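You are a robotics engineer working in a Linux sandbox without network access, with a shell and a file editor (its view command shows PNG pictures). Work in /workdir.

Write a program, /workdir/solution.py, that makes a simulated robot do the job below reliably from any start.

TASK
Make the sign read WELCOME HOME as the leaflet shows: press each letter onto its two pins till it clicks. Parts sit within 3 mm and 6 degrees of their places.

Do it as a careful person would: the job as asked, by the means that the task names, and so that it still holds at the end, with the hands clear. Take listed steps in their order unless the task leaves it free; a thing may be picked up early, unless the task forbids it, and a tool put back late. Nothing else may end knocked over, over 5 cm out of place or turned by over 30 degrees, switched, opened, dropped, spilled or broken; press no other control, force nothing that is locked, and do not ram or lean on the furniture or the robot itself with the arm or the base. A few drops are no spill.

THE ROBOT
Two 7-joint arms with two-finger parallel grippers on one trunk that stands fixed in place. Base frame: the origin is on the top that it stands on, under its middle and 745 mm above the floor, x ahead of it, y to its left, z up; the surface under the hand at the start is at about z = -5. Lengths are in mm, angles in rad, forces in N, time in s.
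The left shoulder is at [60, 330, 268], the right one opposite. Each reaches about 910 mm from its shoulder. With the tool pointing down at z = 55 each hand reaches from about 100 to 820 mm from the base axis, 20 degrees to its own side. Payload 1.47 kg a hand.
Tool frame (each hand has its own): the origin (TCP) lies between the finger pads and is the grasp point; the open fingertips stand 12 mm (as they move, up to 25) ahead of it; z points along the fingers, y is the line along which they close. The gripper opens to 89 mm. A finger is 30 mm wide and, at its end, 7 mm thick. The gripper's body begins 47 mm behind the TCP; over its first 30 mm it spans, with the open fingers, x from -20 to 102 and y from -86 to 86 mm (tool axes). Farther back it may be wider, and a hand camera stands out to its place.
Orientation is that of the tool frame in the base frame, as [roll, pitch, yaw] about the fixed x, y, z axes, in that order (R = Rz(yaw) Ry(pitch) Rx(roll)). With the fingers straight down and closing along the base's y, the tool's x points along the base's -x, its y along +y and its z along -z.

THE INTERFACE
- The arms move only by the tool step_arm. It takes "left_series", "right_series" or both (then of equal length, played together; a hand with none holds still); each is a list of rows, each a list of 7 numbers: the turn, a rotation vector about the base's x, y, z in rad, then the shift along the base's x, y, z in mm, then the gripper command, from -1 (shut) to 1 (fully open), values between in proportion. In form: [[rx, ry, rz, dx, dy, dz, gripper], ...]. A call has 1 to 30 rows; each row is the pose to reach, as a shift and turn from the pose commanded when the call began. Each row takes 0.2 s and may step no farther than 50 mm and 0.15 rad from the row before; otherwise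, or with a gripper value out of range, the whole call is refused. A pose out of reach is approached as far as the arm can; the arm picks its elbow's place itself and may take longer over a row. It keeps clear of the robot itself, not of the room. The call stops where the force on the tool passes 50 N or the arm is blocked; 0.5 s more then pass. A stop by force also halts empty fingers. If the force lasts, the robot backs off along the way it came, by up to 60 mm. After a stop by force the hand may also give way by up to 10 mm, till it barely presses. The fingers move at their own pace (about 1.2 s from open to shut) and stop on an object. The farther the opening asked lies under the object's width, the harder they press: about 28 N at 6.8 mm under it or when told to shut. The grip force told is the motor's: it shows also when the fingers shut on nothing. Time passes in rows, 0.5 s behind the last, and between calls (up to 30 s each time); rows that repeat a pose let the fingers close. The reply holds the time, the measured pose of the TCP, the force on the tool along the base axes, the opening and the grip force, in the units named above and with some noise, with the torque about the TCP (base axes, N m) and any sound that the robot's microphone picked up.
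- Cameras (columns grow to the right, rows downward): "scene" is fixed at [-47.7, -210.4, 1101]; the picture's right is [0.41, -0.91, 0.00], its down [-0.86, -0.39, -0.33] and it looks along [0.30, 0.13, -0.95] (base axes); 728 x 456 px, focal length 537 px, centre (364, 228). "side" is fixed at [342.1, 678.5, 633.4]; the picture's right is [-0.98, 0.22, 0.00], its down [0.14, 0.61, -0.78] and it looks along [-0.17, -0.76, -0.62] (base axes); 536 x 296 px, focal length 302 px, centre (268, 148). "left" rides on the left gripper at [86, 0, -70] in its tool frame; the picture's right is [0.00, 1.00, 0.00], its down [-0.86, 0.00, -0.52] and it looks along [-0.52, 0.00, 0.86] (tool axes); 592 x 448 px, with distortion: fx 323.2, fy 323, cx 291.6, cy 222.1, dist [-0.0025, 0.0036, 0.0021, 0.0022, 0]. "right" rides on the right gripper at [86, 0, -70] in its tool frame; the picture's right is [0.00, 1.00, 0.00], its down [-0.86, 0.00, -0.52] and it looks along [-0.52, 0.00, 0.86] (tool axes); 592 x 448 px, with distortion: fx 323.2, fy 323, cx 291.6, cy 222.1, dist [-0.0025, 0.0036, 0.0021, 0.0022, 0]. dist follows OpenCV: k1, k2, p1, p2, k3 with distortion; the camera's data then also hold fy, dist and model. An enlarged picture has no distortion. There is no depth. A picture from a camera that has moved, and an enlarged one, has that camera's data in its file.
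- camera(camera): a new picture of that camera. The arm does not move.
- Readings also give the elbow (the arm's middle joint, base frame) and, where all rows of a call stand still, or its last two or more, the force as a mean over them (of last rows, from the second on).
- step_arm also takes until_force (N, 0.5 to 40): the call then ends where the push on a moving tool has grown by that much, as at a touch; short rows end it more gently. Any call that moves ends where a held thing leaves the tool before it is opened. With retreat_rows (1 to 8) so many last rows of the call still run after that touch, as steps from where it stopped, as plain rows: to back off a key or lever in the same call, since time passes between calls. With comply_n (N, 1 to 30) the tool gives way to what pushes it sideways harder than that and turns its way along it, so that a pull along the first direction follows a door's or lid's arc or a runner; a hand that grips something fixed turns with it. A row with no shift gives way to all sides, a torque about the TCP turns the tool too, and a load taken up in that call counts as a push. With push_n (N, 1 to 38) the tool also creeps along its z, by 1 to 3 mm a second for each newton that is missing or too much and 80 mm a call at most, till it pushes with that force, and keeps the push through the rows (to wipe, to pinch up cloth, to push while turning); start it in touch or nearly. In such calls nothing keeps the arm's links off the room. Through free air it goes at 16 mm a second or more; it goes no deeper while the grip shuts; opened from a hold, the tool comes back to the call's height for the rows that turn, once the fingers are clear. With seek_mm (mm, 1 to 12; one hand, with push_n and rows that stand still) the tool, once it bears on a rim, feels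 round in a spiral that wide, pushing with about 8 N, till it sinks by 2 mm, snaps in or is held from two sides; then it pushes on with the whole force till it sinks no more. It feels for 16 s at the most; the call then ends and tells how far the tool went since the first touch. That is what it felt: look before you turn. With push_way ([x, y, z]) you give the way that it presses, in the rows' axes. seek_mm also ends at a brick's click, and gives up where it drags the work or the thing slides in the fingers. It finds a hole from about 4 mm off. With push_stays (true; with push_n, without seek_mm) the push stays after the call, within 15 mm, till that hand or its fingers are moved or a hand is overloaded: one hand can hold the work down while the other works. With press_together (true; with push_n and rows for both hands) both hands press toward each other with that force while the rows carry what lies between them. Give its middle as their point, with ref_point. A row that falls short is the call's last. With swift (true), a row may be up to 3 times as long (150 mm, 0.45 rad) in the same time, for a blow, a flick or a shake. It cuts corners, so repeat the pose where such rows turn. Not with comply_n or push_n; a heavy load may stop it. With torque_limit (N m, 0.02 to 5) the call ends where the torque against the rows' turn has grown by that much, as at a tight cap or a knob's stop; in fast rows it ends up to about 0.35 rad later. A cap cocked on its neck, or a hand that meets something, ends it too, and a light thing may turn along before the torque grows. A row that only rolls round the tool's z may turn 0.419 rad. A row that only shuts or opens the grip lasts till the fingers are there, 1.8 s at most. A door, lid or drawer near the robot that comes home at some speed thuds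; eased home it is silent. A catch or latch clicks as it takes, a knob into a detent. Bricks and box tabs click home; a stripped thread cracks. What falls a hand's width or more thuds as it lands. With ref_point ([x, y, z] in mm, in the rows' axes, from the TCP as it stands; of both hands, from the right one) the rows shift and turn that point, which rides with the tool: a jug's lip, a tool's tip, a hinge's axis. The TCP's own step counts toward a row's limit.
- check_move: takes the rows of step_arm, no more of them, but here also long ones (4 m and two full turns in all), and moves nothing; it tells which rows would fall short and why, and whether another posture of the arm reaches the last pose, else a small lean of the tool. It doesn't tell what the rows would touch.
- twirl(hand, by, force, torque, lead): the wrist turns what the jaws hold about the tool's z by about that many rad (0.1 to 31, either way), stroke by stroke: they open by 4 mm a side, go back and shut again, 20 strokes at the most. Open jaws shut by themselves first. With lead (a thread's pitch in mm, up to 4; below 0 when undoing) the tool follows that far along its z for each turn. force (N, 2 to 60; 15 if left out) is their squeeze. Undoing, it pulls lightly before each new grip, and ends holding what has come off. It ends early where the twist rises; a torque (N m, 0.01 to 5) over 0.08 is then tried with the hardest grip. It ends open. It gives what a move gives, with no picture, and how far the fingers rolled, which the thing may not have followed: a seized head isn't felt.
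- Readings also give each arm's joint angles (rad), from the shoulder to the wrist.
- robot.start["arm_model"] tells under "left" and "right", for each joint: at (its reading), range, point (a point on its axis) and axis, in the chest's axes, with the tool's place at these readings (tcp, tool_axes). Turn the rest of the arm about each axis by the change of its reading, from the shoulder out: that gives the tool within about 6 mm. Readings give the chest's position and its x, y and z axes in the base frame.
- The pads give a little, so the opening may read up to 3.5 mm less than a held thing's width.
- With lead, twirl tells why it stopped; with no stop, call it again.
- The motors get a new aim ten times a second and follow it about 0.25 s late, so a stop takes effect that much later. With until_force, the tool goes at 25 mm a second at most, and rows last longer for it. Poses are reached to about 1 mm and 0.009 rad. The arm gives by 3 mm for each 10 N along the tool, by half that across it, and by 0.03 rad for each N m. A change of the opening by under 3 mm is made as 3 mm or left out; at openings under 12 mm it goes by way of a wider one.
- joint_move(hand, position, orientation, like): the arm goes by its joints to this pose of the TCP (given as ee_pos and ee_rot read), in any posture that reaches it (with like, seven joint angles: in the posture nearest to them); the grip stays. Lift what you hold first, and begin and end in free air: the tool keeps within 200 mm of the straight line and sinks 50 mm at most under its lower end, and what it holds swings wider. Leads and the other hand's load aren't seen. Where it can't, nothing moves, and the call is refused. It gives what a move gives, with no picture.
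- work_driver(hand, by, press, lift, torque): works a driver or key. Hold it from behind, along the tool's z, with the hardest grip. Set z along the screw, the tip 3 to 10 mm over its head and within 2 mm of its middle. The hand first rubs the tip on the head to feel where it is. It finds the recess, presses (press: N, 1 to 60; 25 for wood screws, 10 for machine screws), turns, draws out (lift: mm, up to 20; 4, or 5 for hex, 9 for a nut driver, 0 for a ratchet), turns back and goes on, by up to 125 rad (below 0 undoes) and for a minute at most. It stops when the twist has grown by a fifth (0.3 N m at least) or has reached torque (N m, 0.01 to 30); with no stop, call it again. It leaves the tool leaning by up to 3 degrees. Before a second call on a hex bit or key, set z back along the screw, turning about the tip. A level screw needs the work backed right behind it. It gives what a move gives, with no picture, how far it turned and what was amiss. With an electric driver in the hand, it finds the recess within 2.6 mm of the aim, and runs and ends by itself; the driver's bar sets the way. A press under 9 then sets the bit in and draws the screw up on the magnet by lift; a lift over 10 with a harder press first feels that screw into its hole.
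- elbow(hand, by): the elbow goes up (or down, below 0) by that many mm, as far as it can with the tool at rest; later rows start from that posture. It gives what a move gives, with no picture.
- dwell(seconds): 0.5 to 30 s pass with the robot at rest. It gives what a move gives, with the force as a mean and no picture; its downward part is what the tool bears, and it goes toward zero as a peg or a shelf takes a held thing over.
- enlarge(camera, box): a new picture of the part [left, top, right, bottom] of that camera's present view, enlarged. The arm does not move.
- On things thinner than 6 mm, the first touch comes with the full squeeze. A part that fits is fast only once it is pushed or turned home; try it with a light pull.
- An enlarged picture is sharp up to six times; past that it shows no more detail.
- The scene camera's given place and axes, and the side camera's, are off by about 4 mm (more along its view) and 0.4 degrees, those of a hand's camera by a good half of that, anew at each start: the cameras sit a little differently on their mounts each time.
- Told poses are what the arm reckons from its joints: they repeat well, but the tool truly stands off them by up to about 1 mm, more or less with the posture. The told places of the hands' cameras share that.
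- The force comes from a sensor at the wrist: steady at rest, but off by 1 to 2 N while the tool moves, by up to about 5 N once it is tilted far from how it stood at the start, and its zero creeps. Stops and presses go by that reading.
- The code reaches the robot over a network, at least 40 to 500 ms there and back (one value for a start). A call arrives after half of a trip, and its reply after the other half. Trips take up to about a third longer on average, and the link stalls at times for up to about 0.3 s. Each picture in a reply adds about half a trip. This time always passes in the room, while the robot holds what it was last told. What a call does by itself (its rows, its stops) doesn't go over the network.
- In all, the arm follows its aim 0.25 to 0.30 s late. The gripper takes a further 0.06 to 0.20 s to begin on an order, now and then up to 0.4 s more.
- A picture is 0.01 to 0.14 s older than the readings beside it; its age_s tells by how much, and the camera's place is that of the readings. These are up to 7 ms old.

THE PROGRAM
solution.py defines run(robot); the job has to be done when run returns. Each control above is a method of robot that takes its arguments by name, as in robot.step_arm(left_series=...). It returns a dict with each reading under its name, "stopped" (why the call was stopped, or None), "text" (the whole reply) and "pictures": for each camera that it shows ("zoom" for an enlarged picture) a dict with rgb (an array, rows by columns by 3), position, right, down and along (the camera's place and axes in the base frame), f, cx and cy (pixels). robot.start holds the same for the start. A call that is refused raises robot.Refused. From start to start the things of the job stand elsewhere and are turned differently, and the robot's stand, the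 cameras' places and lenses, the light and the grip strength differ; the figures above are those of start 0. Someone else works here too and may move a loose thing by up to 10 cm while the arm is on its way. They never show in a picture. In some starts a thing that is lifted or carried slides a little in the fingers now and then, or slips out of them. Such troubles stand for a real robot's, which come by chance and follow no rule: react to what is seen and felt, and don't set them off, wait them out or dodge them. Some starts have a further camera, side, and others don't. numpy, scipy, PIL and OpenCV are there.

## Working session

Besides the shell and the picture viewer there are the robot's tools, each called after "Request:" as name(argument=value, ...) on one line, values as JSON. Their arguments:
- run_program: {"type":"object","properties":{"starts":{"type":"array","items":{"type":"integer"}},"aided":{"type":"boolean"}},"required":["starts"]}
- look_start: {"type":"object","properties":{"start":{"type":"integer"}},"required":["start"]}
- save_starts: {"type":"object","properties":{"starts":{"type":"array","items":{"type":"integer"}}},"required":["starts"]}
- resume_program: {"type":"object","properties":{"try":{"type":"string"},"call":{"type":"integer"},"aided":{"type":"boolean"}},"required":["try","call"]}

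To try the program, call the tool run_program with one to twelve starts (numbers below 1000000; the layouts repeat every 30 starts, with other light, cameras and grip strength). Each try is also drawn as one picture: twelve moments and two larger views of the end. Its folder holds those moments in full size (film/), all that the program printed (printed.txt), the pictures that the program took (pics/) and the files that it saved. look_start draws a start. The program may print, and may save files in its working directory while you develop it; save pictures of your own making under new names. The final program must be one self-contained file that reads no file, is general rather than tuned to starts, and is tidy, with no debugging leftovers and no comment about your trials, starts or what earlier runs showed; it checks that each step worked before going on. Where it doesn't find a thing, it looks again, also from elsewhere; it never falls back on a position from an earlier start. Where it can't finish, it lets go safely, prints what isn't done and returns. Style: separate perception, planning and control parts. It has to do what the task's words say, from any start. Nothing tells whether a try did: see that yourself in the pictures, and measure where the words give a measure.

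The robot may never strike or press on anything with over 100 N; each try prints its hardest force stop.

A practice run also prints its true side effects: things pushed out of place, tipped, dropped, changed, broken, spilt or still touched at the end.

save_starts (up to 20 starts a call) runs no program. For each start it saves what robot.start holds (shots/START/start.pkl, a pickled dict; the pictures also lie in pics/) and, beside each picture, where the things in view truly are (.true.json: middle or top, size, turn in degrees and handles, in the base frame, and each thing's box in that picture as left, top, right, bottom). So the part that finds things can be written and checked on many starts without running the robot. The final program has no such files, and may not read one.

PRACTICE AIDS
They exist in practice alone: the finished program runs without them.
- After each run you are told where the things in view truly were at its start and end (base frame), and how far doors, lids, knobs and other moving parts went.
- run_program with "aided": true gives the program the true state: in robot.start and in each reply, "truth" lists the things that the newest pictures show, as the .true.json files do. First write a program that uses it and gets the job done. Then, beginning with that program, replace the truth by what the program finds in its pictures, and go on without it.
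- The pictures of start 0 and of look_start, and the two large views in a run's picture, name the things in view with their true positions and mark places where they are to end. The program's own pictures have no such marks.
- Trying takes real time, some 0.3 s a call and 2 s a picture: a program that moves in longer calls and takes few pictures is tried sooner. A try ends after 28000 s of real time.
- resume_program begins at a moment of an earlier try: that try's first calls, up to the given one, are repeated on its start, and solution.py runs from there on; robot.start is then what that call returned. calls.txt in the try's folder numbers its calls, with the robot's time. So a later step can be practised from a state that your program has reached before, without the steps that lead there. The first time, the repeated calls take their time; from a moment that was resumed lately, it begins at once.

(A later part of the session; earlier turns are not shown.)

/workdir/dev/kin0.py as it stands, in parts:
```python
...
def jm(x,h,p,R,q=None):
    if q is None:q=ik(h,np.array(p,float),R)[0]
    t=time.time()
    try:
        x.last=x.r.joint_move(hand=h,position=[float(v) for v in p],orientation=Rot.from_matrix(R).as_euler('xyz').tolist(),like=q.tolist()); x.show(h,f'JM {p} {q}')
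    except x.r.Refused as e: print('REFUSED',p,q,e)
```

View /workdir/dev/m.png

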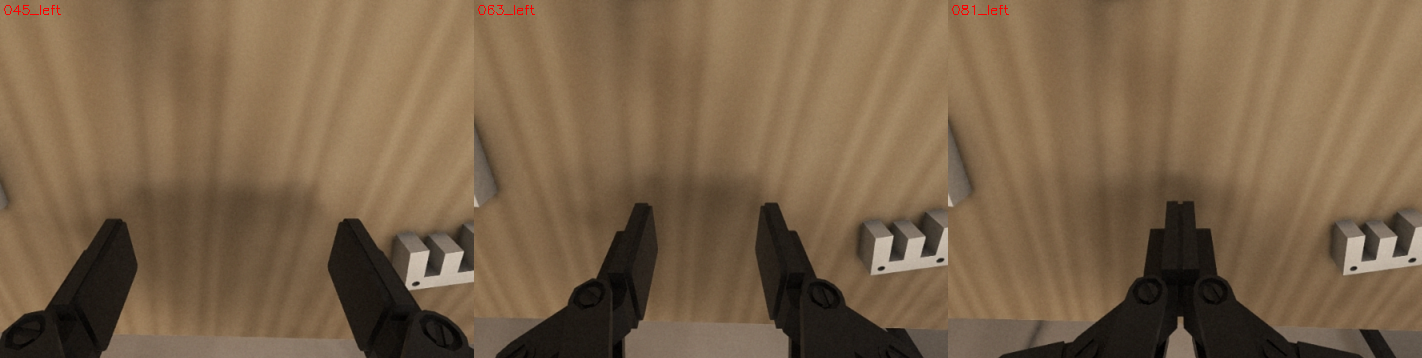

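```bash
cd /workdir; cat > src/00_head.py <<'E'
"""Makes the sign read WELCOME HOME by pressing each letter onto its two pins.

Parts of this file:
  geometry    poses and convex solids
  models      the letters, the board, the leaflet, the table and the arms
  perception  finds those things in pictures
  planning    postures, grips and collision-free routes
  control     the arms' moves, picking and pressing
  task        the leaflet's steps, with their checks and recoveries

Lengths are in mm, angles in rad, forces in N. Poses are 4 x 4 matrices in the base frame.
"""
import itertools
from dataclasses import dataclass

import cv2
import numpy as np
from scipy import ndimage, optimize
from scipy.spatial.transform import Rotation

HANDS = ("left", "right")


# ======================================================================================
# Geometry
# ======================================================================================

def rot_z(angle):
    angle = np.asarray(angle, float)
    c, s, o = np.cos(angle), np.sin(angle), np.zeros_like(angle)
    return np.stack([c, -s, o, s, c, o, o, o, o + 1], -1).reshape(angle.shape + (3, 3))


def rot_y(angle):
    angle = np.asarray(angle, float)
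    c, s, o = np.cos(angle), np.sin(angle), np.zeros_like(angle)
    return np.stack([c, o, s, o, o + 1, o, -s, o, c], -1).reshape(angle.shape + (3, 3))


def make_pose(axes, place):
    pose = np.eye(4)
    pose[:3, :3], pose[:3, 3] = axes, place
    return pose


def shift(x=0.0, y=0.0, z=0.0, yaw=0.0):
    return make_pose(rot_z(yaw), (x, y, z))


def turn(rotation_vector):
    return make_pose(Rotation.from_rotvec(rotation_vector).as_matrix(), 0.0)


def inverse(pose):
    return make_pose(pose[:3, :3].T, -pose[:3, :3].T @ pose[:3, 3])


def apply(pose, points):
    return np.asarray(points, float) @ pose[:3, :3].T + pose[:3, 3]


def at_height(points, z=0.0):
    points = np.asarray(points, float)
    return np.concatenate([points, np.full(points.shape[:-1] + (1,), z)], -1)


def yaw_of(pose):
    return float(np.arctan2(pose[1, 0], pose[0, 0]))


def tilt_of(pose):
    """Angle between the pose's z axis and the vertical, whichever way up it is."""
    return float(np.arccos(min(1.0, abs(pose[2, 2]))))


def turn_between(start, end):
    return Rotation.from_matrix(end[:3, :3] @ start[:3, :3].T).as_rotvec()


def apart(a, b):
    """Level distance between two poses."""
    return float(np.linalg.norm(a[:2, 3] - b[:2, 3]))


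def grid(*axes):
    """All combinations of the given values, one to a row."""
    return np.stack(np.meshgrid(*axes, indexing="ij"), -1).reshape(-1, len(axes)).astype(float)


def circle(radius, count=16):
    angles = np.arange(count) * 2 * np.pi / count
    return radius * np.c_[np.cos(angles), np.sin(angles)]


def rectangle(half_x, half_y):
    return np.array([(-1, -1), (1, -1), (1, 1), (-1, 1)]) * np.array([half_x, half_y], float)


def edge_samples(polygon, spacing):
    """Points along a polygon, and the normals that point to the right of its course."""
    points, normals = [], []
    for a, b in zip(polygon, np.roll(polygon, -1, 0)):
        length = np.linalg.norm(b - a)
        count = int(round(length / spacing))
        points += [a + (b - a) * (i + 1) / (count + 1) for i in range(count)]
        normals += [np.array([b[1] - a[1], a[0] - b[0]]) / length] * count
    return np.array(points), np.array(normals)


def solid(pose, faces):
    """A convex solid as rows (normal, offset), from such rows in the pose's own frame."""
    faces = np.array(faces, float)
    normals = faces[:, :3] @ pose[:3, :3].T
    return np.c_[normals, faces[:, 3] + normals @ pose[:3, 3]]


def box(pose, half_size):
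    return solid(pose, np.c_[np.r_[np.eye(3), -np.eye(3)], np.tile(half_size, 2)])


def distance_to(body, points):
    beyond = points @ body[:, :3].T - body[:, 3]
    return np.sqrt((np.maximum(beyond, 0) ** 2).sum(-1)) + np.minimum(beyond.max(-1), 0)


E
cat > dev/shapes.py <<'E'
import numpy as np
k=49.4/50
S=dict(W=(58,[(0,50),(9.5,0),(21.4,0),(29,19.9),(36.6,0),(48.5,0),(58,50),(47.1,50),(41.5,17.9),(33.9,38.9),(24.1,38.9),(16.5,17.9),(10.9,50)],[(7.46,39.02),(50.54,39.02)]),
E=(36,[(.1,0),(35.9,0),(35.9,10.6),(11.5,10.6),(11.5,20.05),(30.9,20.05),(30.9,29.95),(11.5,29.95),(11.5,39.4),(35.9,39.4),(35.9,50),(.1,50)],[(5.86,6.52),(5.86,43.48)]),
L=(34,[(.1,0),(33.9,0),(33.9,11.1),(11.55,11.1),(11.55,50),(.1,50)],[(5.87,43.0),(27.08,5.6)]),
M=(50,[(0,0),(11.5,0),(11.5,30),(25,10.2),(38.5,30),(38.5,0),(50,0),(50,50),(38.6,50),(25,28.9),(11.4,50),(0,50)],[(5.79,7.95),(44.21,7.95)]),
H=(40,[(0.05,0),(11.35,0),(11.35,19.55),(28.65,19.55)],[(5.76,41.06)]),
C=(44,[(0.05,14.1),(4.2,4.2),(14.1,0),(43.95,17.9),(32.7,17.9),(32.7,15),(31.5,12.2),(28.7,10.85)],[(22,44.55),(5.77,25)]))
for n,(w,p,h) in S.items(): print(n,((np.array(p)-[w/2,25])*k).round(2).tolist(),((np.array(h)-[w/2,25])*k).round(2).tolist())
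E
python3 dev/shapes.py
python3 - <<'E'
import pickle,cv2,numpy as np
o=[]
for s,h in ((22,'left'),(22,'right'),(3,'left'),(8,'left')):
    p=pickle.load(open(f'/workdir/shots/{s}/start.pkl','rb'))['pictures'][h]
    im=(255*(p['rgb'][260:350,90:190,::-1]/255.)**.5).astype(np.uint8)
    o.append(cv2.resize(im,None,fx=4,fy=4,interpolation=cv2.INTER_CUBIC))
p=pickle.load(open('/workdir/runs/003_start0/bz.pkl','rb'))['pic']
o.append(cv2.resize(p['rgb'][280:325,258:308,::-1],None,fx=8,fy=8,interpolation=cv2.INTER_CUBIC))
cv2.imwrite('/workdir/dev/m.png',np.hstack(o))
E
```

```text
W [[-28.65, 24.7], [-19.27, -24.7], [-7.51, -24.7], [0.0, -5.04], [7.51, -24.7], [19.27, -24.7], [28.65, 24.7], [17.88, 24.7], [12.35, -7.01], [4.84, 13.73], [-4.84, 13.73], [-12.35, -7.01], [-17.88, 24.7]] [[-21.28, 13.85], [21.28, 13.85]]
E [[-17.69, -24.7], [17.69, -24.7], [17.69, -14.23], [-6.42, -14.23], [-6.42, -4.89], [12.75, -4.89], [12.75, 4.89], [-6.42, 4.89], [-6.42, 14.23], [17.69, 14.23], [17.69, 24.7], [-17.69, 24.7]] [[-11.99, -18.26], [-11.99, 18.26]]
L [[-16.7, -24.7], [16.7, -24.7], [16.7, -13.73], [-5.38, -13.73], [-5.38, 24.7], [-16.7, 24.7]] [[-11.0, 17.78], [9.96, -19.17]]
M [[-24.7, -24.7], [-13.34, -24.7], [-13.34, 4.94], [0.0, -14.62], [13.34, 4.94], [13.34, -24.7], [24.7, -24.7], [24.7, 24.7], [13.44, 24.7], [0.0, 3.85], [-13.44, 24.7], [-24.7, 24.7]] [[-18.98, -16.85], [18.98, -16.85]]
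H [[-19.71, -24.7], [-8.55, -24.7], [-8.55, -5.38], [8.55, -5.38]] [[-14.07, 15.87]]
C [[-21.69, -10.77], [-17.59, -20.55], [-7.81, -24.7], [21.69, -7.01], [10.57, -7.01], [10.57, -9.88], [9.39, -12.65], [6.62, -13.98]] [[0.0, 19.32], [-16.04, 0.0]]
```

View /workdir/dev/m.png

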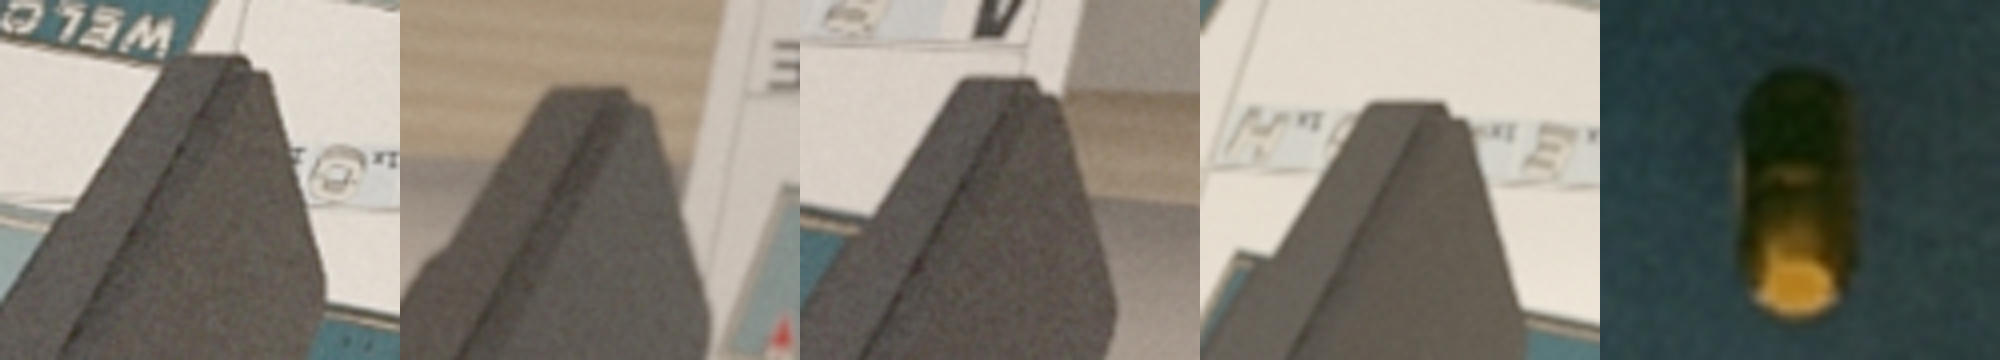

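```bash
cd /workdir; cat > src/10_models.py <<'E'
# ======================================================================================
# Models
# ======================================================================================

LETTER_THICKNESS = 16.0
LETTER_HEIGHT = 49.4
HOLE_RADIUS = 2.5


@dataclass(frozen=True)
class Grip:
    """Where the pads meet a letter, in the letter's frame."""
    x: float
    y: float
    across: bool
    width: float
    cost: float = 0.0


class Shape:
    """A letter. Its frame lies in the middle of its upper face, with x along the text."""

    def __init__(self, name, outline, holes, grips, counter=None, fits=(0.0,)):
        self.name = name
        self.outline = np.array(outline, float)
        self.counter = None if counter is None else np.array(counter, float)
        self.holes = np.array(holes, float)
        self.grips = grips
        self.fits = fits
        self.half = np.abs(self.outline).max(0)

    def rims(self, spacing, holes=True):
        """Points on the edges of the upper face, with normals that point off the wood."""
        parts = [edge_samples(self.outline, spacing)]
        if self.counter is not None:
            parts.append(edge_samples(self.counter[::-1], spacing))
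        if holes:
            ring = circle(1.0, int(20 / spacing))
            parts += [(hole + HOLE_RADIUS * ring, -ring) for hole in self.holes]
        return tuple(at_height(np.concatenate(part)) for part in zip(*parts))

    def covers(self, point):
        """How far a point lies inside the upper face; below zero outside of it."""
        point = (float(point[0]), float(point[1]))
        depth = cv2.pointPolygonTest(self.outline.astype(np.float32), point, True)
        if self.counter is not None:
            depth = min(depth, -cv2.pointPolygonTest(self.counter.astype(np.float32), point, True))
        return min(depth, np.linalg.norm(self.holes - point, axis=1).min() - HOLE_RADIUS)

    def body(self, pose):
        return box(pose @ shift(z=-LETTER_THICKNESS / 2), (*self.half, LETTER_THICKNESS / 2))


def mirrored(points, sign):
    """An outline that goes on as its own mirror image."""
    return list(points) + [(x * sign[0], y * sign[1]) for x, y in points[::-1]]


def letter_shapes():
    top, tall = LETTER_HEIGHT / 2, LETTER_HEIGHT
    sideways, downward = (-1, 1), (1, -1)
    outer = [(21.7, 10.8), (17.6, 20.6), (7.8, top)]
    inner = [(10.55, 10.0), (9.4, 12.8), (6.6, 14.0)]
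    shapes = [
        Shape("W", mirrored([(0, -5.0), (7.5, -top), (19.3, -top), (28.65, top), (17.9, top),
                             (12.35, -7.0), (4.85, 13.75)], sideways),
              [(-21.25, 13.85), (21.25, 13.85)],
              [Grip(0, -5.5, False, 38.5), Grip(-18.6, 0, False, tall, 2.0),
               Grip(18.6, 0, False, tall, 2.0), Grip(0, 16, True, 57.3, 6.0)]),
        Shape("E", mirrored([(12.75, 4.9), (-6.4, 4.9), (-6.4, 14.25), (17.7, 14.25), (17.7, top),
                             (-17.7, top)], downward),
              [(-12.0, -18.25), (-12.0, 18.25)],
              [Grip(-4, 0, False, tall), Grip(0, 14, True, 35.4, 4.0), Grip(0, -14, True, 35.4, 4.0)]),
        Shape("L", [(-16.7, -top), (16.7, -top), (16.7, -13.75), (-5.4, -13.75), (-5.4, top),
                    (-16.7, top)],
              [(-11.0, 17.8), (10.0, -19.2)],
              [Grip(-5, 0, False, tall), Grip(0, -14, True, 33.4, 4.0)]),
        Shape("C", mirrored(mirrored(inner, sideways)[::-1] + [(10.55, 7.0), (21.7, 7.0)]
                            + mirrored(outer, sideways), downward),
              [(-16.0, 0.0), (0.0, 19.3)],
              [Grip(-2, 0, False, tall), Grip(0, 0, True, 43.4, 4.0)]),
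        Shape("O", mirrored(mirrored(outer, sideways), downward),
              [(-16.0, 0.0), (16.0, 0.0)],
              [Grip(0, 0, False, tall), Grip(0, 0, True, 43.4, 4.0)],
              counter=mirrored(mirrored(inner, sideways), downward), fits=(0.0, np.pi)),
        Shape("M", mirrored([(0, -14.6), (13.35, 4.95), (13.35, -top), (top, -top), (top, top),
                             (13.45, top), (0, 3.85)], sideways),
              [(-19.0, -16.85), (19.0, -16.85)],
              [Grip(0, 0, False, tall), Grip(0, -8, True, tall, 4.0)]),
        Shape("H", mirrored(mirrored([(19.7, top), (8.55, top), (8.55, 5.4)], sideways), downward),
              [(-14.0, 15.85), (14.0, -15.85)],
              [Grip(0, 0, False, tall), Grip(0, 0, True, 39.4, 4.0)], fits=(0.0, np.pi)),
    ]
    return {shape.name: shape for shape in shapes}


SHAPES = letter_shapes()

# The board's frame lies in the middle of its teal face, with x along the text.
BOARD_HALF = (220.0, 92.0)
BOARD_THICKNESS = 16.0
BORDER_WIDTH, BORDER_HEIGHT = 8.0, 3.0
PIN_HEIGHT = 10.0
PIN_HULL = np.concatenate([at_height(circle(r), z) for r, z in ((2.2, 0), (2.2, 7.2), (1.45, PIN_HEIGHT))])
ROW_OFFSET, LETTER_GAP = 41.4, 13.0


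@dataclass(eq=False)
class Slot:
    """A letter's place on the board."""
    shape: Shape
    pose: np.ndarray
    pins: np.ndarray


def board_slots():
    slots = []
    for word, y in (("WELCOME", ROW_OFFSET), ("HOME", -ROW_OFFSET)):
        shapes = [SHAPES[name] for name in word]
        x = -sum(shape.half[0] for shape in shapes) - LETTER_GAP * (len(word) - 1) / 2
        for shape in shapes:
            x += shape.half[0]
            slots.append(Slot(shape, shift(x, y, LETTER_THICKNESS), at_height(shape.holes + (x, y))))
            x += shape.half[0] + LETTER_GAP
    return slots


SLOTS = board_slots()

FULL_OPENING = 88.9


def finger_reach(opening):
    """How far the fingertips stand ahead of the TCP; they swing on links 55 mm long."""
    return 25.3 - 55.0 + np.sqrt(55.0 ** 2 - (opening / 2 - 9.0) ** 2)


E
cat > src/20_view.py <<'E'
# ======================================================================================
# Perception
# ======================================================================================

class View:
    """A picture with its camera. The camera's frame has x to the right and z along the view."""

    def __init__(self, picture, correction=None):
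        self.rgb = np.asarray(picture["rgb"], np.float32)
        axes = np.column_stack([picture["right"], picture["down"], picture["along"]])
        self.pose = make_pose(Rotation.from_matrix(axes).as_matrix(), picture["position"])
        if correction is not None:
            self.pose = self.pose @ correction
        self.eye = self.pose[:3, 3]
        self.focal = float(picture["f"])
        self.centre = np.array([picture["cx"], picture["cy"]], float) - 0.5
        self.size = np.array(self.rgb.shape[1::-1])
        self.light = cv2.GaussianBlur(self.rgb @ np.float32([0.2, 0.3, 0.5]), (0, 0), 0.7)

    def project(self, points):
        local = (np.asarray(points, float) - self.eye) @ self.pose[:3, :3]
        pixels = self.centre + self.focal * local[..., :2] / np.maximum(local[..., 2:], 1.0)
        return np.where(local[..., 2:] > 1.0, np.clip(pixels, -2e4, 2e4), -2e4)

    def scale(self, point):
        """Pixels to the millimetre at a point."""
        return self.focal / max(1.0, (point - self.eye) @ self.pose[:3, 2])

    def on_plane(self, pixels, z):
        rays = at_height((np.asarray(pixels, float) - self.centre) / self.focal, 1.0) @ self.pose[:3, :3].T
        return self.eye + rays * (z - self.eye[2]) / np.minimum(rays[..., 2:], -1e-3)

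    def holds(self, pixels, border=2.0):
        return ((pixels >= border) & (pixels <= self.size - 1 - border)).all(-1)


def sample(image, pixels):
    return ndimage.map_coordinates(image, [pixels[..., 1], pixels[..., 0]], order=1, mode="nearest")


def find_edges(image, pixels, normals, reach):
    """Offset and steepness of the fall in brightness near each pixel, along its normal."""
    steps = np.arange(-np.ceil(reach) - 1, np.ceil(reach) + 1.1, 0.5)
    profile = sample(image, pixels[:, None] + steps[None, :, None] * normals[:, None])
    fall = ndimage.gaussian_filter1d(profile, 1.2, axis=1, order=1, mode="nearest") * -2
    peaks = (fall[:, 1:-1] >= fall[:, :-2]) & (fall[:, 1:-1] > fall[:, 2:])
    merit = peaks * fall[:, 1:-1] * np.exp(-(steps[1:-1] / reach) ** 2)
    rows, best = np.arange(len(pixels)), merit.argmax(1) + 1
    before, at, after = (fall[rows, best + k] for k in (-1, 0, 1))
    fraction = np.clip(0.5 * (after - before) / np.maximum(2 * at - before - after, 1e-6), -1, 1)
    return steps[best] + 0.5 * fraction, np.where(merit.max(1) > 0, at, 0.0)


def moved(pose, change):
    """A pose turned about its own origin and shifted, both in base axes."""
    return make_pose(Rotation.from_rotvec(change[3:6]).as_matrix() @ pose[:3, :3], pose[:3, 3] + change[:3])


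def fit_edges(view, image, pose, edges, spread, reaches):
    """Fits a body's pose to edges in a picture.

    edges(pose) gives the points, tangents and outward directions of the edges that show from
    there. spread is how far each of the pose's six figures is expected to be off. Returns the
    pose and the share of the edges that the picture bears out.
    """
    start, change, support = pose, np.zeros(7), 0.0
    stiffness = np.diag(1.0 / np.r_[spread, 0.3] ** 2)
    for reach in reaches:
        points, tangents, outward = edges(pose)
        pixels = view.project(apply(pose, points))
        along = view.project(apply(pose, points + 0.1 * tangents)) - pixels
        normals = along[:, ::-1] * (1, -1) / np.maximum(np.linalg.norm(along, axis=1, keepdims=True), 1e-9)
        away = view.project(apply(pose, points + 0.1 * outward)) - pixels
        normals *= np.sign((normals * away).sum(1, keepdims=True))
        offsets, steepness = find_edges(image, pixels, normals, reach)
        steepness *= view.holds(pixels)
        clear = np.clip(steepness / max(4.0, 0.5 * np.percentile(steepness, 75)), 0, 1)
        slopes = np.ones((len(points), 7))
        for k, step in enumerate(np.eye(6) * 1e-3):
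            slopes[:, k] = ((view.project(apply(moved(pose, step), points)) - pixels) * normals).sum(1) * 1e3
        step = np.zeros(7)
        for width in (1.0, 0.5, 0.25, 0.25):
            miss = offsets - change[6] - slopes @ step
            weights = clear ** 2 / (1 + (miss / (width * reach)) ** 2) ** 2 / (0.3 * reach) ** 2
            step = np.linalg.solve(slopes.T * weights @ slopes + stiffness,
                                   slopes.T * weights @ (offsets - change[6]) - stiffness @ change)
        change += step
        pose = moved(start, change)
        tolerance = 0.6 + 0.15 * view.scale(pose[:3, 3])
        support = float(np.mean((np.abs(miss) < tolerance) & (clear > 0.25)))
    return pose, support


def fit_letter(view, shape, pose, spread, slack=3.0):
    """Refines a letter's pose that is right to about `slack`."""
    points, normals = shape.rims(1.0)
    tangents = np.cross((0, 0, 1), normals)
    on_hole = np.linalg.norm(points[:, None, :2] - shape.holes, axis=2).min(1) < HOLE_RADIUS + 0.1

    def edges(now):
        eye = apply(inverse(now), view.eye)
        wall_hidden = ((eye - points) * normals).sum(1) < 0.02 * abs(eye[2])
        wall_wide = ((eye - points) * normals).sum(1) > 0.15 * abs(eye[2])
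        keep = wall_hidden | wall_wide | on_hole
        return points[keep], tangents[keep], normals[keep]

    scale = view.scale(pose[:3, 3])
    reaches = [max(2.0, scale * mm) for mm in (slack, slack * 0.7, slack * 0.4, 0.7, 0.5)]
    return fit_edges(view, view.light, pose, edges, spread, reaches)


E
cat > dev/fing.py <<'E'
import pickle,glob
exec(''.join(open(f).read() for f in sorted(glob.glob('/workdir/src/[012]0*.py'))))
np.set_printoptions(precision=2,suppress=True,linewidth=200)
def model(g,w):
    xm,xp,t,dz=g; zt=finger_reach(w); P=[];T=[];N=[]
    for s in (1,-1):
        for x in np.arange(-11,11.1,1): P.append((x,s*w/2,zt-dz));T.append((1,0,0));N.append((0,-s,1))
        for y in np.arange(3.2,5.9,.3): P.append((xm,s*(w/2+y),zt));T.append((0,1,0));N.append((1,0,1))
        for z in np.arange(2,13,1): P.append((xm,s*(w/2+t),zt-z));T.append((0,0,1));N.append((1,s,0))
        for z in np.arange(4,28,1.5): P.append((-xp,s*w/2,zt-z));T.append((0,0,1));N.append((-1,-s,0))
    return np.array(P),np.array(T,float),-np.array(N,float)
D=[];g=np.array([16,15,7,0.5])
for s in range(30):
    d=pickle.load(open(f'/workdir/shots/{s}/start.pkl','rb'))
    for h in HANDS:
        v=View(d['pictures'][h]); T=make_pose(Rotation.from_euler('xyz',d[h+'_ee_rot']).as_matrix(),d[h+'_ee_pos'])
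        p=d['pictures'][h];K=np.array([[p['f'],0,p['cx']-.5],[0,p['fy'],p['cy']-.5],[0,0,1]]);K2=K.copy();K2[1,1]=p['f']
        img=cv2.undistort(cv2.GaussianBlur(v.rgb.mean(2),(0,0),.7),K,p['dist'],None,K2)
        m=model(g,88.9)
        F,sup=fit_edges(v,img,T,lambda p:m,[3,3,3,.004,.004,.004],[20,12,8,4,2,2])
        P,Tn,N=m; px=v.project(apply(F,P)); al=v.project(apply(F,P+.1*Tn))-px; n=al[:,::-1]*(1,-1)/np.linalg.norm(al,axis=1,keepdims=True); n*=np.sign((n*(v.project(apply(F,P+.1*N))-px)).sum(1,keepdims=True))
        off,st=find_edges(img,px,n,3)
        corr=inverse(v.pose)@T@inverse(F)@v.pose
        if s in(0,22): print(s,h,sup,corr[:3,3],Rotation.from_matrix(corr[:3,:3]).as_rotvec()*1000,d[h+'_grip_width'])
        D.append((v,T,px+n*off[:,None],n,st>5))
from scipy.sparse import lil_matrix
def res(x):
    P=model(x[:4],88.9)[0];o=[]
    for k,(v,T,e,n,ok) in enumerate(D):
        c=x[4+7*k:11+7*k]; C=v.pose@make_pose(Rotation.from_rotvec(c[3:6]/1000).as_matrix(),c[:3])
        F=v.pose@inverse(C)@T
        o.append(np.r_[(((v.project(apply(F,P))-e)*n).sum(1)+c[6])*ok,c/[2,2,4,4,4,4,.2]*.5])
    return np.concatenate(o)
x=np.r_[g,np.zeros(7*60)];m=len(res(x))//60
S=lil_matrix((60*m,len(x)))
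S[:,:4]=1
for k in range(60):S[k*m:k*m+m,4+7*k:11+7*k]=1
r=optimize.least_squares(res,x,jac_sparsity=S,loss='soft_l1',f_scale=.5,max_nfev=60,x_scale='jac')
print(r.x[:4],np.median(abs(r.fun)));C=r.x[4:].reshape(-1,7);print(C.mean(0),C.std(0));print(C[[0,1,44,45]]);print(np.median(r.fun.reshape(60,-1),0))
E
python3 dev/fing.py
```

```text
0 left 0.8416666666666667 [ 0.95 -1.03 -2.04] [ 1.12 -0.18  1.7 ] 88.8
0 right 0.8916666666666667 [-0.69  0.4  -4.15] [ 0.76 -1.31 -1.78] 88.8
22 left 0.7416666666666667 [ 0.23  0.91 -0.44] [1.47 1.66 1.92] 88.9
22 right 0.8833333333333333 [ 0.48 -0.41  5.57] [1.15 0.99 2.03] 88.9
[14.9  15.07  7.3  -0.07] 0.0871165555040295
[ 0.15 -0.7   1.85  1.21 -0.42 -0.01  0.01] [1.82 1.16 2.59 1.69 3.08 2.8  0.12]
[[ 1.   -1.06 -1.1   1.69 -0.51  2.03  0.03]
 [-1.15  0.5  -3.25  1.03  1.41 -4.4  -0.02]
 [ 0.2   0.79  0.57  1.44  1.85  1.81 -0.07]
 [ 0.96 -0.06  6.36  3.64 -2.21  4.46  0.22]]
[-0.   -0.    0.01 -0.02  0.   -0.    0.02 -0.   -0.    0.    0.    0.01 -0.01 -0.   -0.    0.    0.02  0.01  0.03  0.02  0.02  0.    0.01 -0.05 -0.05 -0.04 -0.05 -0.04 -0.04 -0.04 -0.04 -0.04 -0.04
 -0.75 -0.11  0.05  0.03  0.    0.    0.01  0.01 -0.    0.04  0.04 -0.02 -0.05 -0.02 -0.02 -0.02 -0.02 -0.02 -0.01 -0.   -0.    0.03 -0.01 -0.05 -0.03 -0.03 -0.01 -0.    0.01 -0.    0.   -0.01 -0.01
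 -0.02  0.    0.02  0.    0.   -0.01 -0.02  0.    0.01  0.    0.03  0.02  0.02  0.02  0.04  0.04  0.09 -0.06 -0.06 -0.06 -0.06 -0.06 -0.06 -0.06 -0.05 -0.06 -0.06 -0.77 -0.04  0.09  0.05  0.07  0.04
  0.09  0.08  0.09  0.06  0.06  0.    0.    0.    0.    0.    0.    0.    0.    0.    0.   -0.    0.   -0.    0.02 -0.02  0.03  0.02 -0.18  0.19  0.13 -0.01  0.04  0.02]
```

```bash
cd /workdir; cat > src/11_arm.py <<'E'
# The right arm with all joints at zero, from its shoulder. The left arm is its mirror image.
SHOULDER = np.array([60.0, -330.0, 268.0])
JOINT_POINTS = np.array([(0, 0, 0), (0, 0, 0), (0, 0, 293), (52.5, 0, 293), (-25, 0, 635.5),
                         (-25, 0, 635.5), (-101, 0, 732.5)], float)
TOOL_AT_ZERO = make_pose(np.diag([-1.0, -1.0, 1.0]), (-101, 0, 882.3))
JOINT_RANGE = np.array([(-3.054, 3.054), (-2.024, 2.059), (-3.054, 3.054), (-0.052, 3.159),
                        (-3.054, 3.054), (-1.658, 3.106), (-3.054, 3.054)])
MIRROR = {"left": np.array([1.0, -1.0, 1.0]), "right": np.ones(3)}
FINGERS_DOWN = np.diag([1.0, -1.0, -1.0, 1.0])

# Capsules (end, end, radius) that wrap the arm's foot and its first six links.
LINK_CAPSULES = [
    [((0, 0, -250), (0, 0, -120), 48), ((-70, -10, -236), (-70, 10, -236), 20)],
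    [((0, 0, -95), (0, 0, -25), 48), ((0, -8, 0), (0, 35, 0), 49)],
    [((0, 72, 0), (0, 72, 108), 48), ((0, 36, 108), (0, 36, 108), 47), ((0, 0, 105), (0, 0, 185), 44)],
    [((0, 0, 215), (20, 0, 270), 44), ((52, 24, 293), (52, -30, 293), 45)],
    [((52, -70, 293), (-25, -66, 378), 44), ((-25, -33, 378), (-25, -33, 378), 43),
     ((-25, 0, 378), (-25, 0, 460), 43)],
    [((-25, -5, 485), (-25, -5, 485), 42), ((-25, -35, 515), (-25, -60, 555), 33),
     ((-25, -60, 585), (-25, -58, 635), 38)],
    [((-25, -25, 635), (-25, 20, 635), 41), ((-63, 0, 640), (-63, 0, 640), 42),
     ((-101, 0, 630), (-101, 0, 700), 41)],
]
MAST_CAPSULES = [((0, 0, 0), (0, 0, 60), 49), ((-76, 0, 102), (40, 0, 102), 33),
                 ((-10, 0, 135), (-25, 0, 195), 27), ((-30, 0, 215), (-150, 0, 690), 22),
                 ((-140, -45, 800), (-140, 45, 800), 75)]


def beads(capsules, spacing=0.7):
    """Spheres, as rows (centre, radius), that fill the capsules."""
    rows = []
    for a, b, radius in capsules:
        count = 1 + int(np.ceil(np.linalg.norm(np.subtract(b, a)) / (spacing * radius)))
        rows += [(*centre, radius) for centre in np.linspace(a, b, count)]
    return np.array(rows, float)


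LINK_SPHERES = [beads(capsules) for capsules in LINK_CAPSULES]
MAST_SPHERES = beads(MAST_CAPSULES, 0.9)


def hand_spheres(opening):
    """Spheres that wrap the gripper and its camera, in the tool's frame."""
    tip, pad = finger_reach(opening), opening / 2
    half = [(x, pad + 3.6, tip - back, 3.9) for x in (-12, -6, 0, 6, 12) for back in (3.9, 12)]
    half += [(x, pad + 6, tip - back, 8) for x in (-8, 8) for back in (24, 35)]
    half += [(0, pad + 13, tip - 50, 18), (0, pad + 25, tip - 72, 18), (0, 28, -70, 24), (0, 18, -102, 36)]
    middle = [(0, 0, -70, 24), (0, 0, -135, 39), (0, 0, -160, 39),
              (92, 0, -83, 22), (66, 0, -100, 13), (48, 0, -112, 13)]
    return np.concatenate([half, np.array(half) * (1, -1, 1, 1), middle])


def link_frames(joints):
    """Axes and shifts that carry each part of the right arm from zero to the given postures."""
    axes = np.broadcast_to(np.eye(3), (len(joints), 3, 3))
    frames = [(axes, np.broadcast_to(SHOULDER, (len(joints), 3)))]
    for k, point in enumerate(JOINT_POINTS):
        axes, place = frames[-1]
        turned = axes @ (rot_y if k % 2 else rot_z)(joints[:, k])
        frames.append((turned, place + (axes - turned) @ point))
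    return frames


def mirror_pose(hand, pose):
    sign = np.r_[MIRROR[hand], 1.0]
    return pose * sign * sign[:, None]


def tool_poses(hand, joints):
    axes, place = link_frames(joints)[-1]
    poses = np.tile(np.eye(4), (len(joints), 1, 1))
    poses[:, :3, :3], poses[:, :3, 3] = axes, place
    return mirror_pose(hand, poses @ TOOL_AT_ZERO)


def arm_spheres(hand, joints, tool_spheres):
    """Centres (posture by sphere) and radii of the spheres of an arm and of what rides on its tool."""
    riding = np.c_[apply(TOOL_AT_ZERO, tool_spheres[:, :3] * MIRROR[hand]), tool_spheres[:, 3]]
    parts = LINK_SPHERES + [riding]
    centres = [part[:, :3] @ axes.transpose(0, 2, 1) + place[:, None]
               for part, (axes, place) in zip(parts, link_frames(joints))]
    return np.concatenate(centres, 1) * MIRROR[hand], np.concatenate(parts)[:, 3]


def robot_spheres(reading):
    """Spheres that wrap the whole robot as it stands in a reading."""
    rows = [MAST_SPHERES]
    for hand in HANDS:
        centres, radii = arm_spheres(hand, np.array([reading[hand + "_joint angles"]]),
                                     hand_spheres(reading[hand + "_grip_width"]))
        rows.append(np.c_[centres[0], radii])
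    return np.concatenate(rows)


E
cat > dev/lib.py <<'E'
import pickle,glob,json,time,sys,os
exec(compile(''.join(open(f).read() for f in sorted(glob.glob('/workdir/src/*.py'))),'/workdir/dev/all.py','exec'))
open('/workdir/dev/all.py','w').write(''.join(open(f).read() for f in sorted(glob.glob('/workdir/src/*.py'))))
np.set_printoptions(precision=2,suppress=True,linewidth=200)
def start(s): return pickle.load(open(f'/workdir/shots/{s}/start.pkl','rb'))
def truth(s):
    th={}
    for f in glob.glob(f'/workdir/shots/{s}/pics/*.true.json'):
        for t in json.load(open(f))['things']: th[(t['name'],tuple(t['centre']))]=t
    o={'letters':[]}
    for t in th.values():
        x,y,_=t['centre'];z=t['foot_top_z'][0];a=np.radians(t['yaw'])
        if 'letter' in t['name']: o['letters'].append((t['name'][7].upper(),shift(x,y,z+16,a)))
        elif 'board' in t['name']: o['board']=shift(x,y,z+16,a)
        else: o['leaflet']=shift(x,y,z,a)
    return o
def mont(ims,nc,path='/workdir/dev/m.png',sc=1):
    H=max(i.shape[0] for i in ims);W=max(i.shape[1] for i in ims);nr=(len(ims)+nc-1)//nc
    o=np.zeros((nr*H,nc*W,3),np.uint8)
    for k,i in enumerate(ims): o[k//nc*H:k//nc*H+i.shape[0],k%nc*W:k%nc*W+i.shape[1]]=i if i.ndim==3 else i[...,None]
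    cv2.imwrite(path,cv2.resize(o,None,fx=sc,fy=sc,interpolation=cv2.INTER_AREA))
def bgr(v): return np.ascontiguousarray(v.rgb[...,::-1].astype(np.uint8))
def poly(im,v,P,c=(0,0,255)): cv2.polylines(im,[np.round(v.project(P)*16).astype(np.int32)],True,c,1,cv2.LINE_AA,4)
E
cat > dev/t1.py <<'E'
from lib import *
o=[]
for s,c in ((0,'scene'),(2,'scene'),(14,'scene'),(7,'side'),(18,'side'),(22,'side')):
    d=start(s);v=View(d['pictures'][c]);im=bgr(v);S=robot_spheres(d);m=np.zeros(im.shape[:2],np.uint8)
    for r in S:
        if v.scale(r[:3])<5: cv2.circle(m,tuple(int(a) for a in v.project(r[:3]).round()),int(round(r[3]*v.scale(r[:3]))),1,-1)
    cv2.drawContours(im,cv2.findContours(m,cv2.RETR_LIST,cv2.CHAIN_APPROX_NONE)[0],-1,(0,0,255),1)
    t=truth(s);L=t['leaflet']
    poly(im,v,apply(L,[(-210,-96,0),(210,-96,0),(210,51,265),(-210,51,265)]),(0,255,0))
    poly(im,v,apply(L,at_height(rectangle(210,96))),(255,0,0))
    o.append(cv2.resize(im,(728,456 if c=='scene' else 402)))
mont(o,3,sc=.9)
E
cd dev; python3 t1.py
```

```text
(no output)
```

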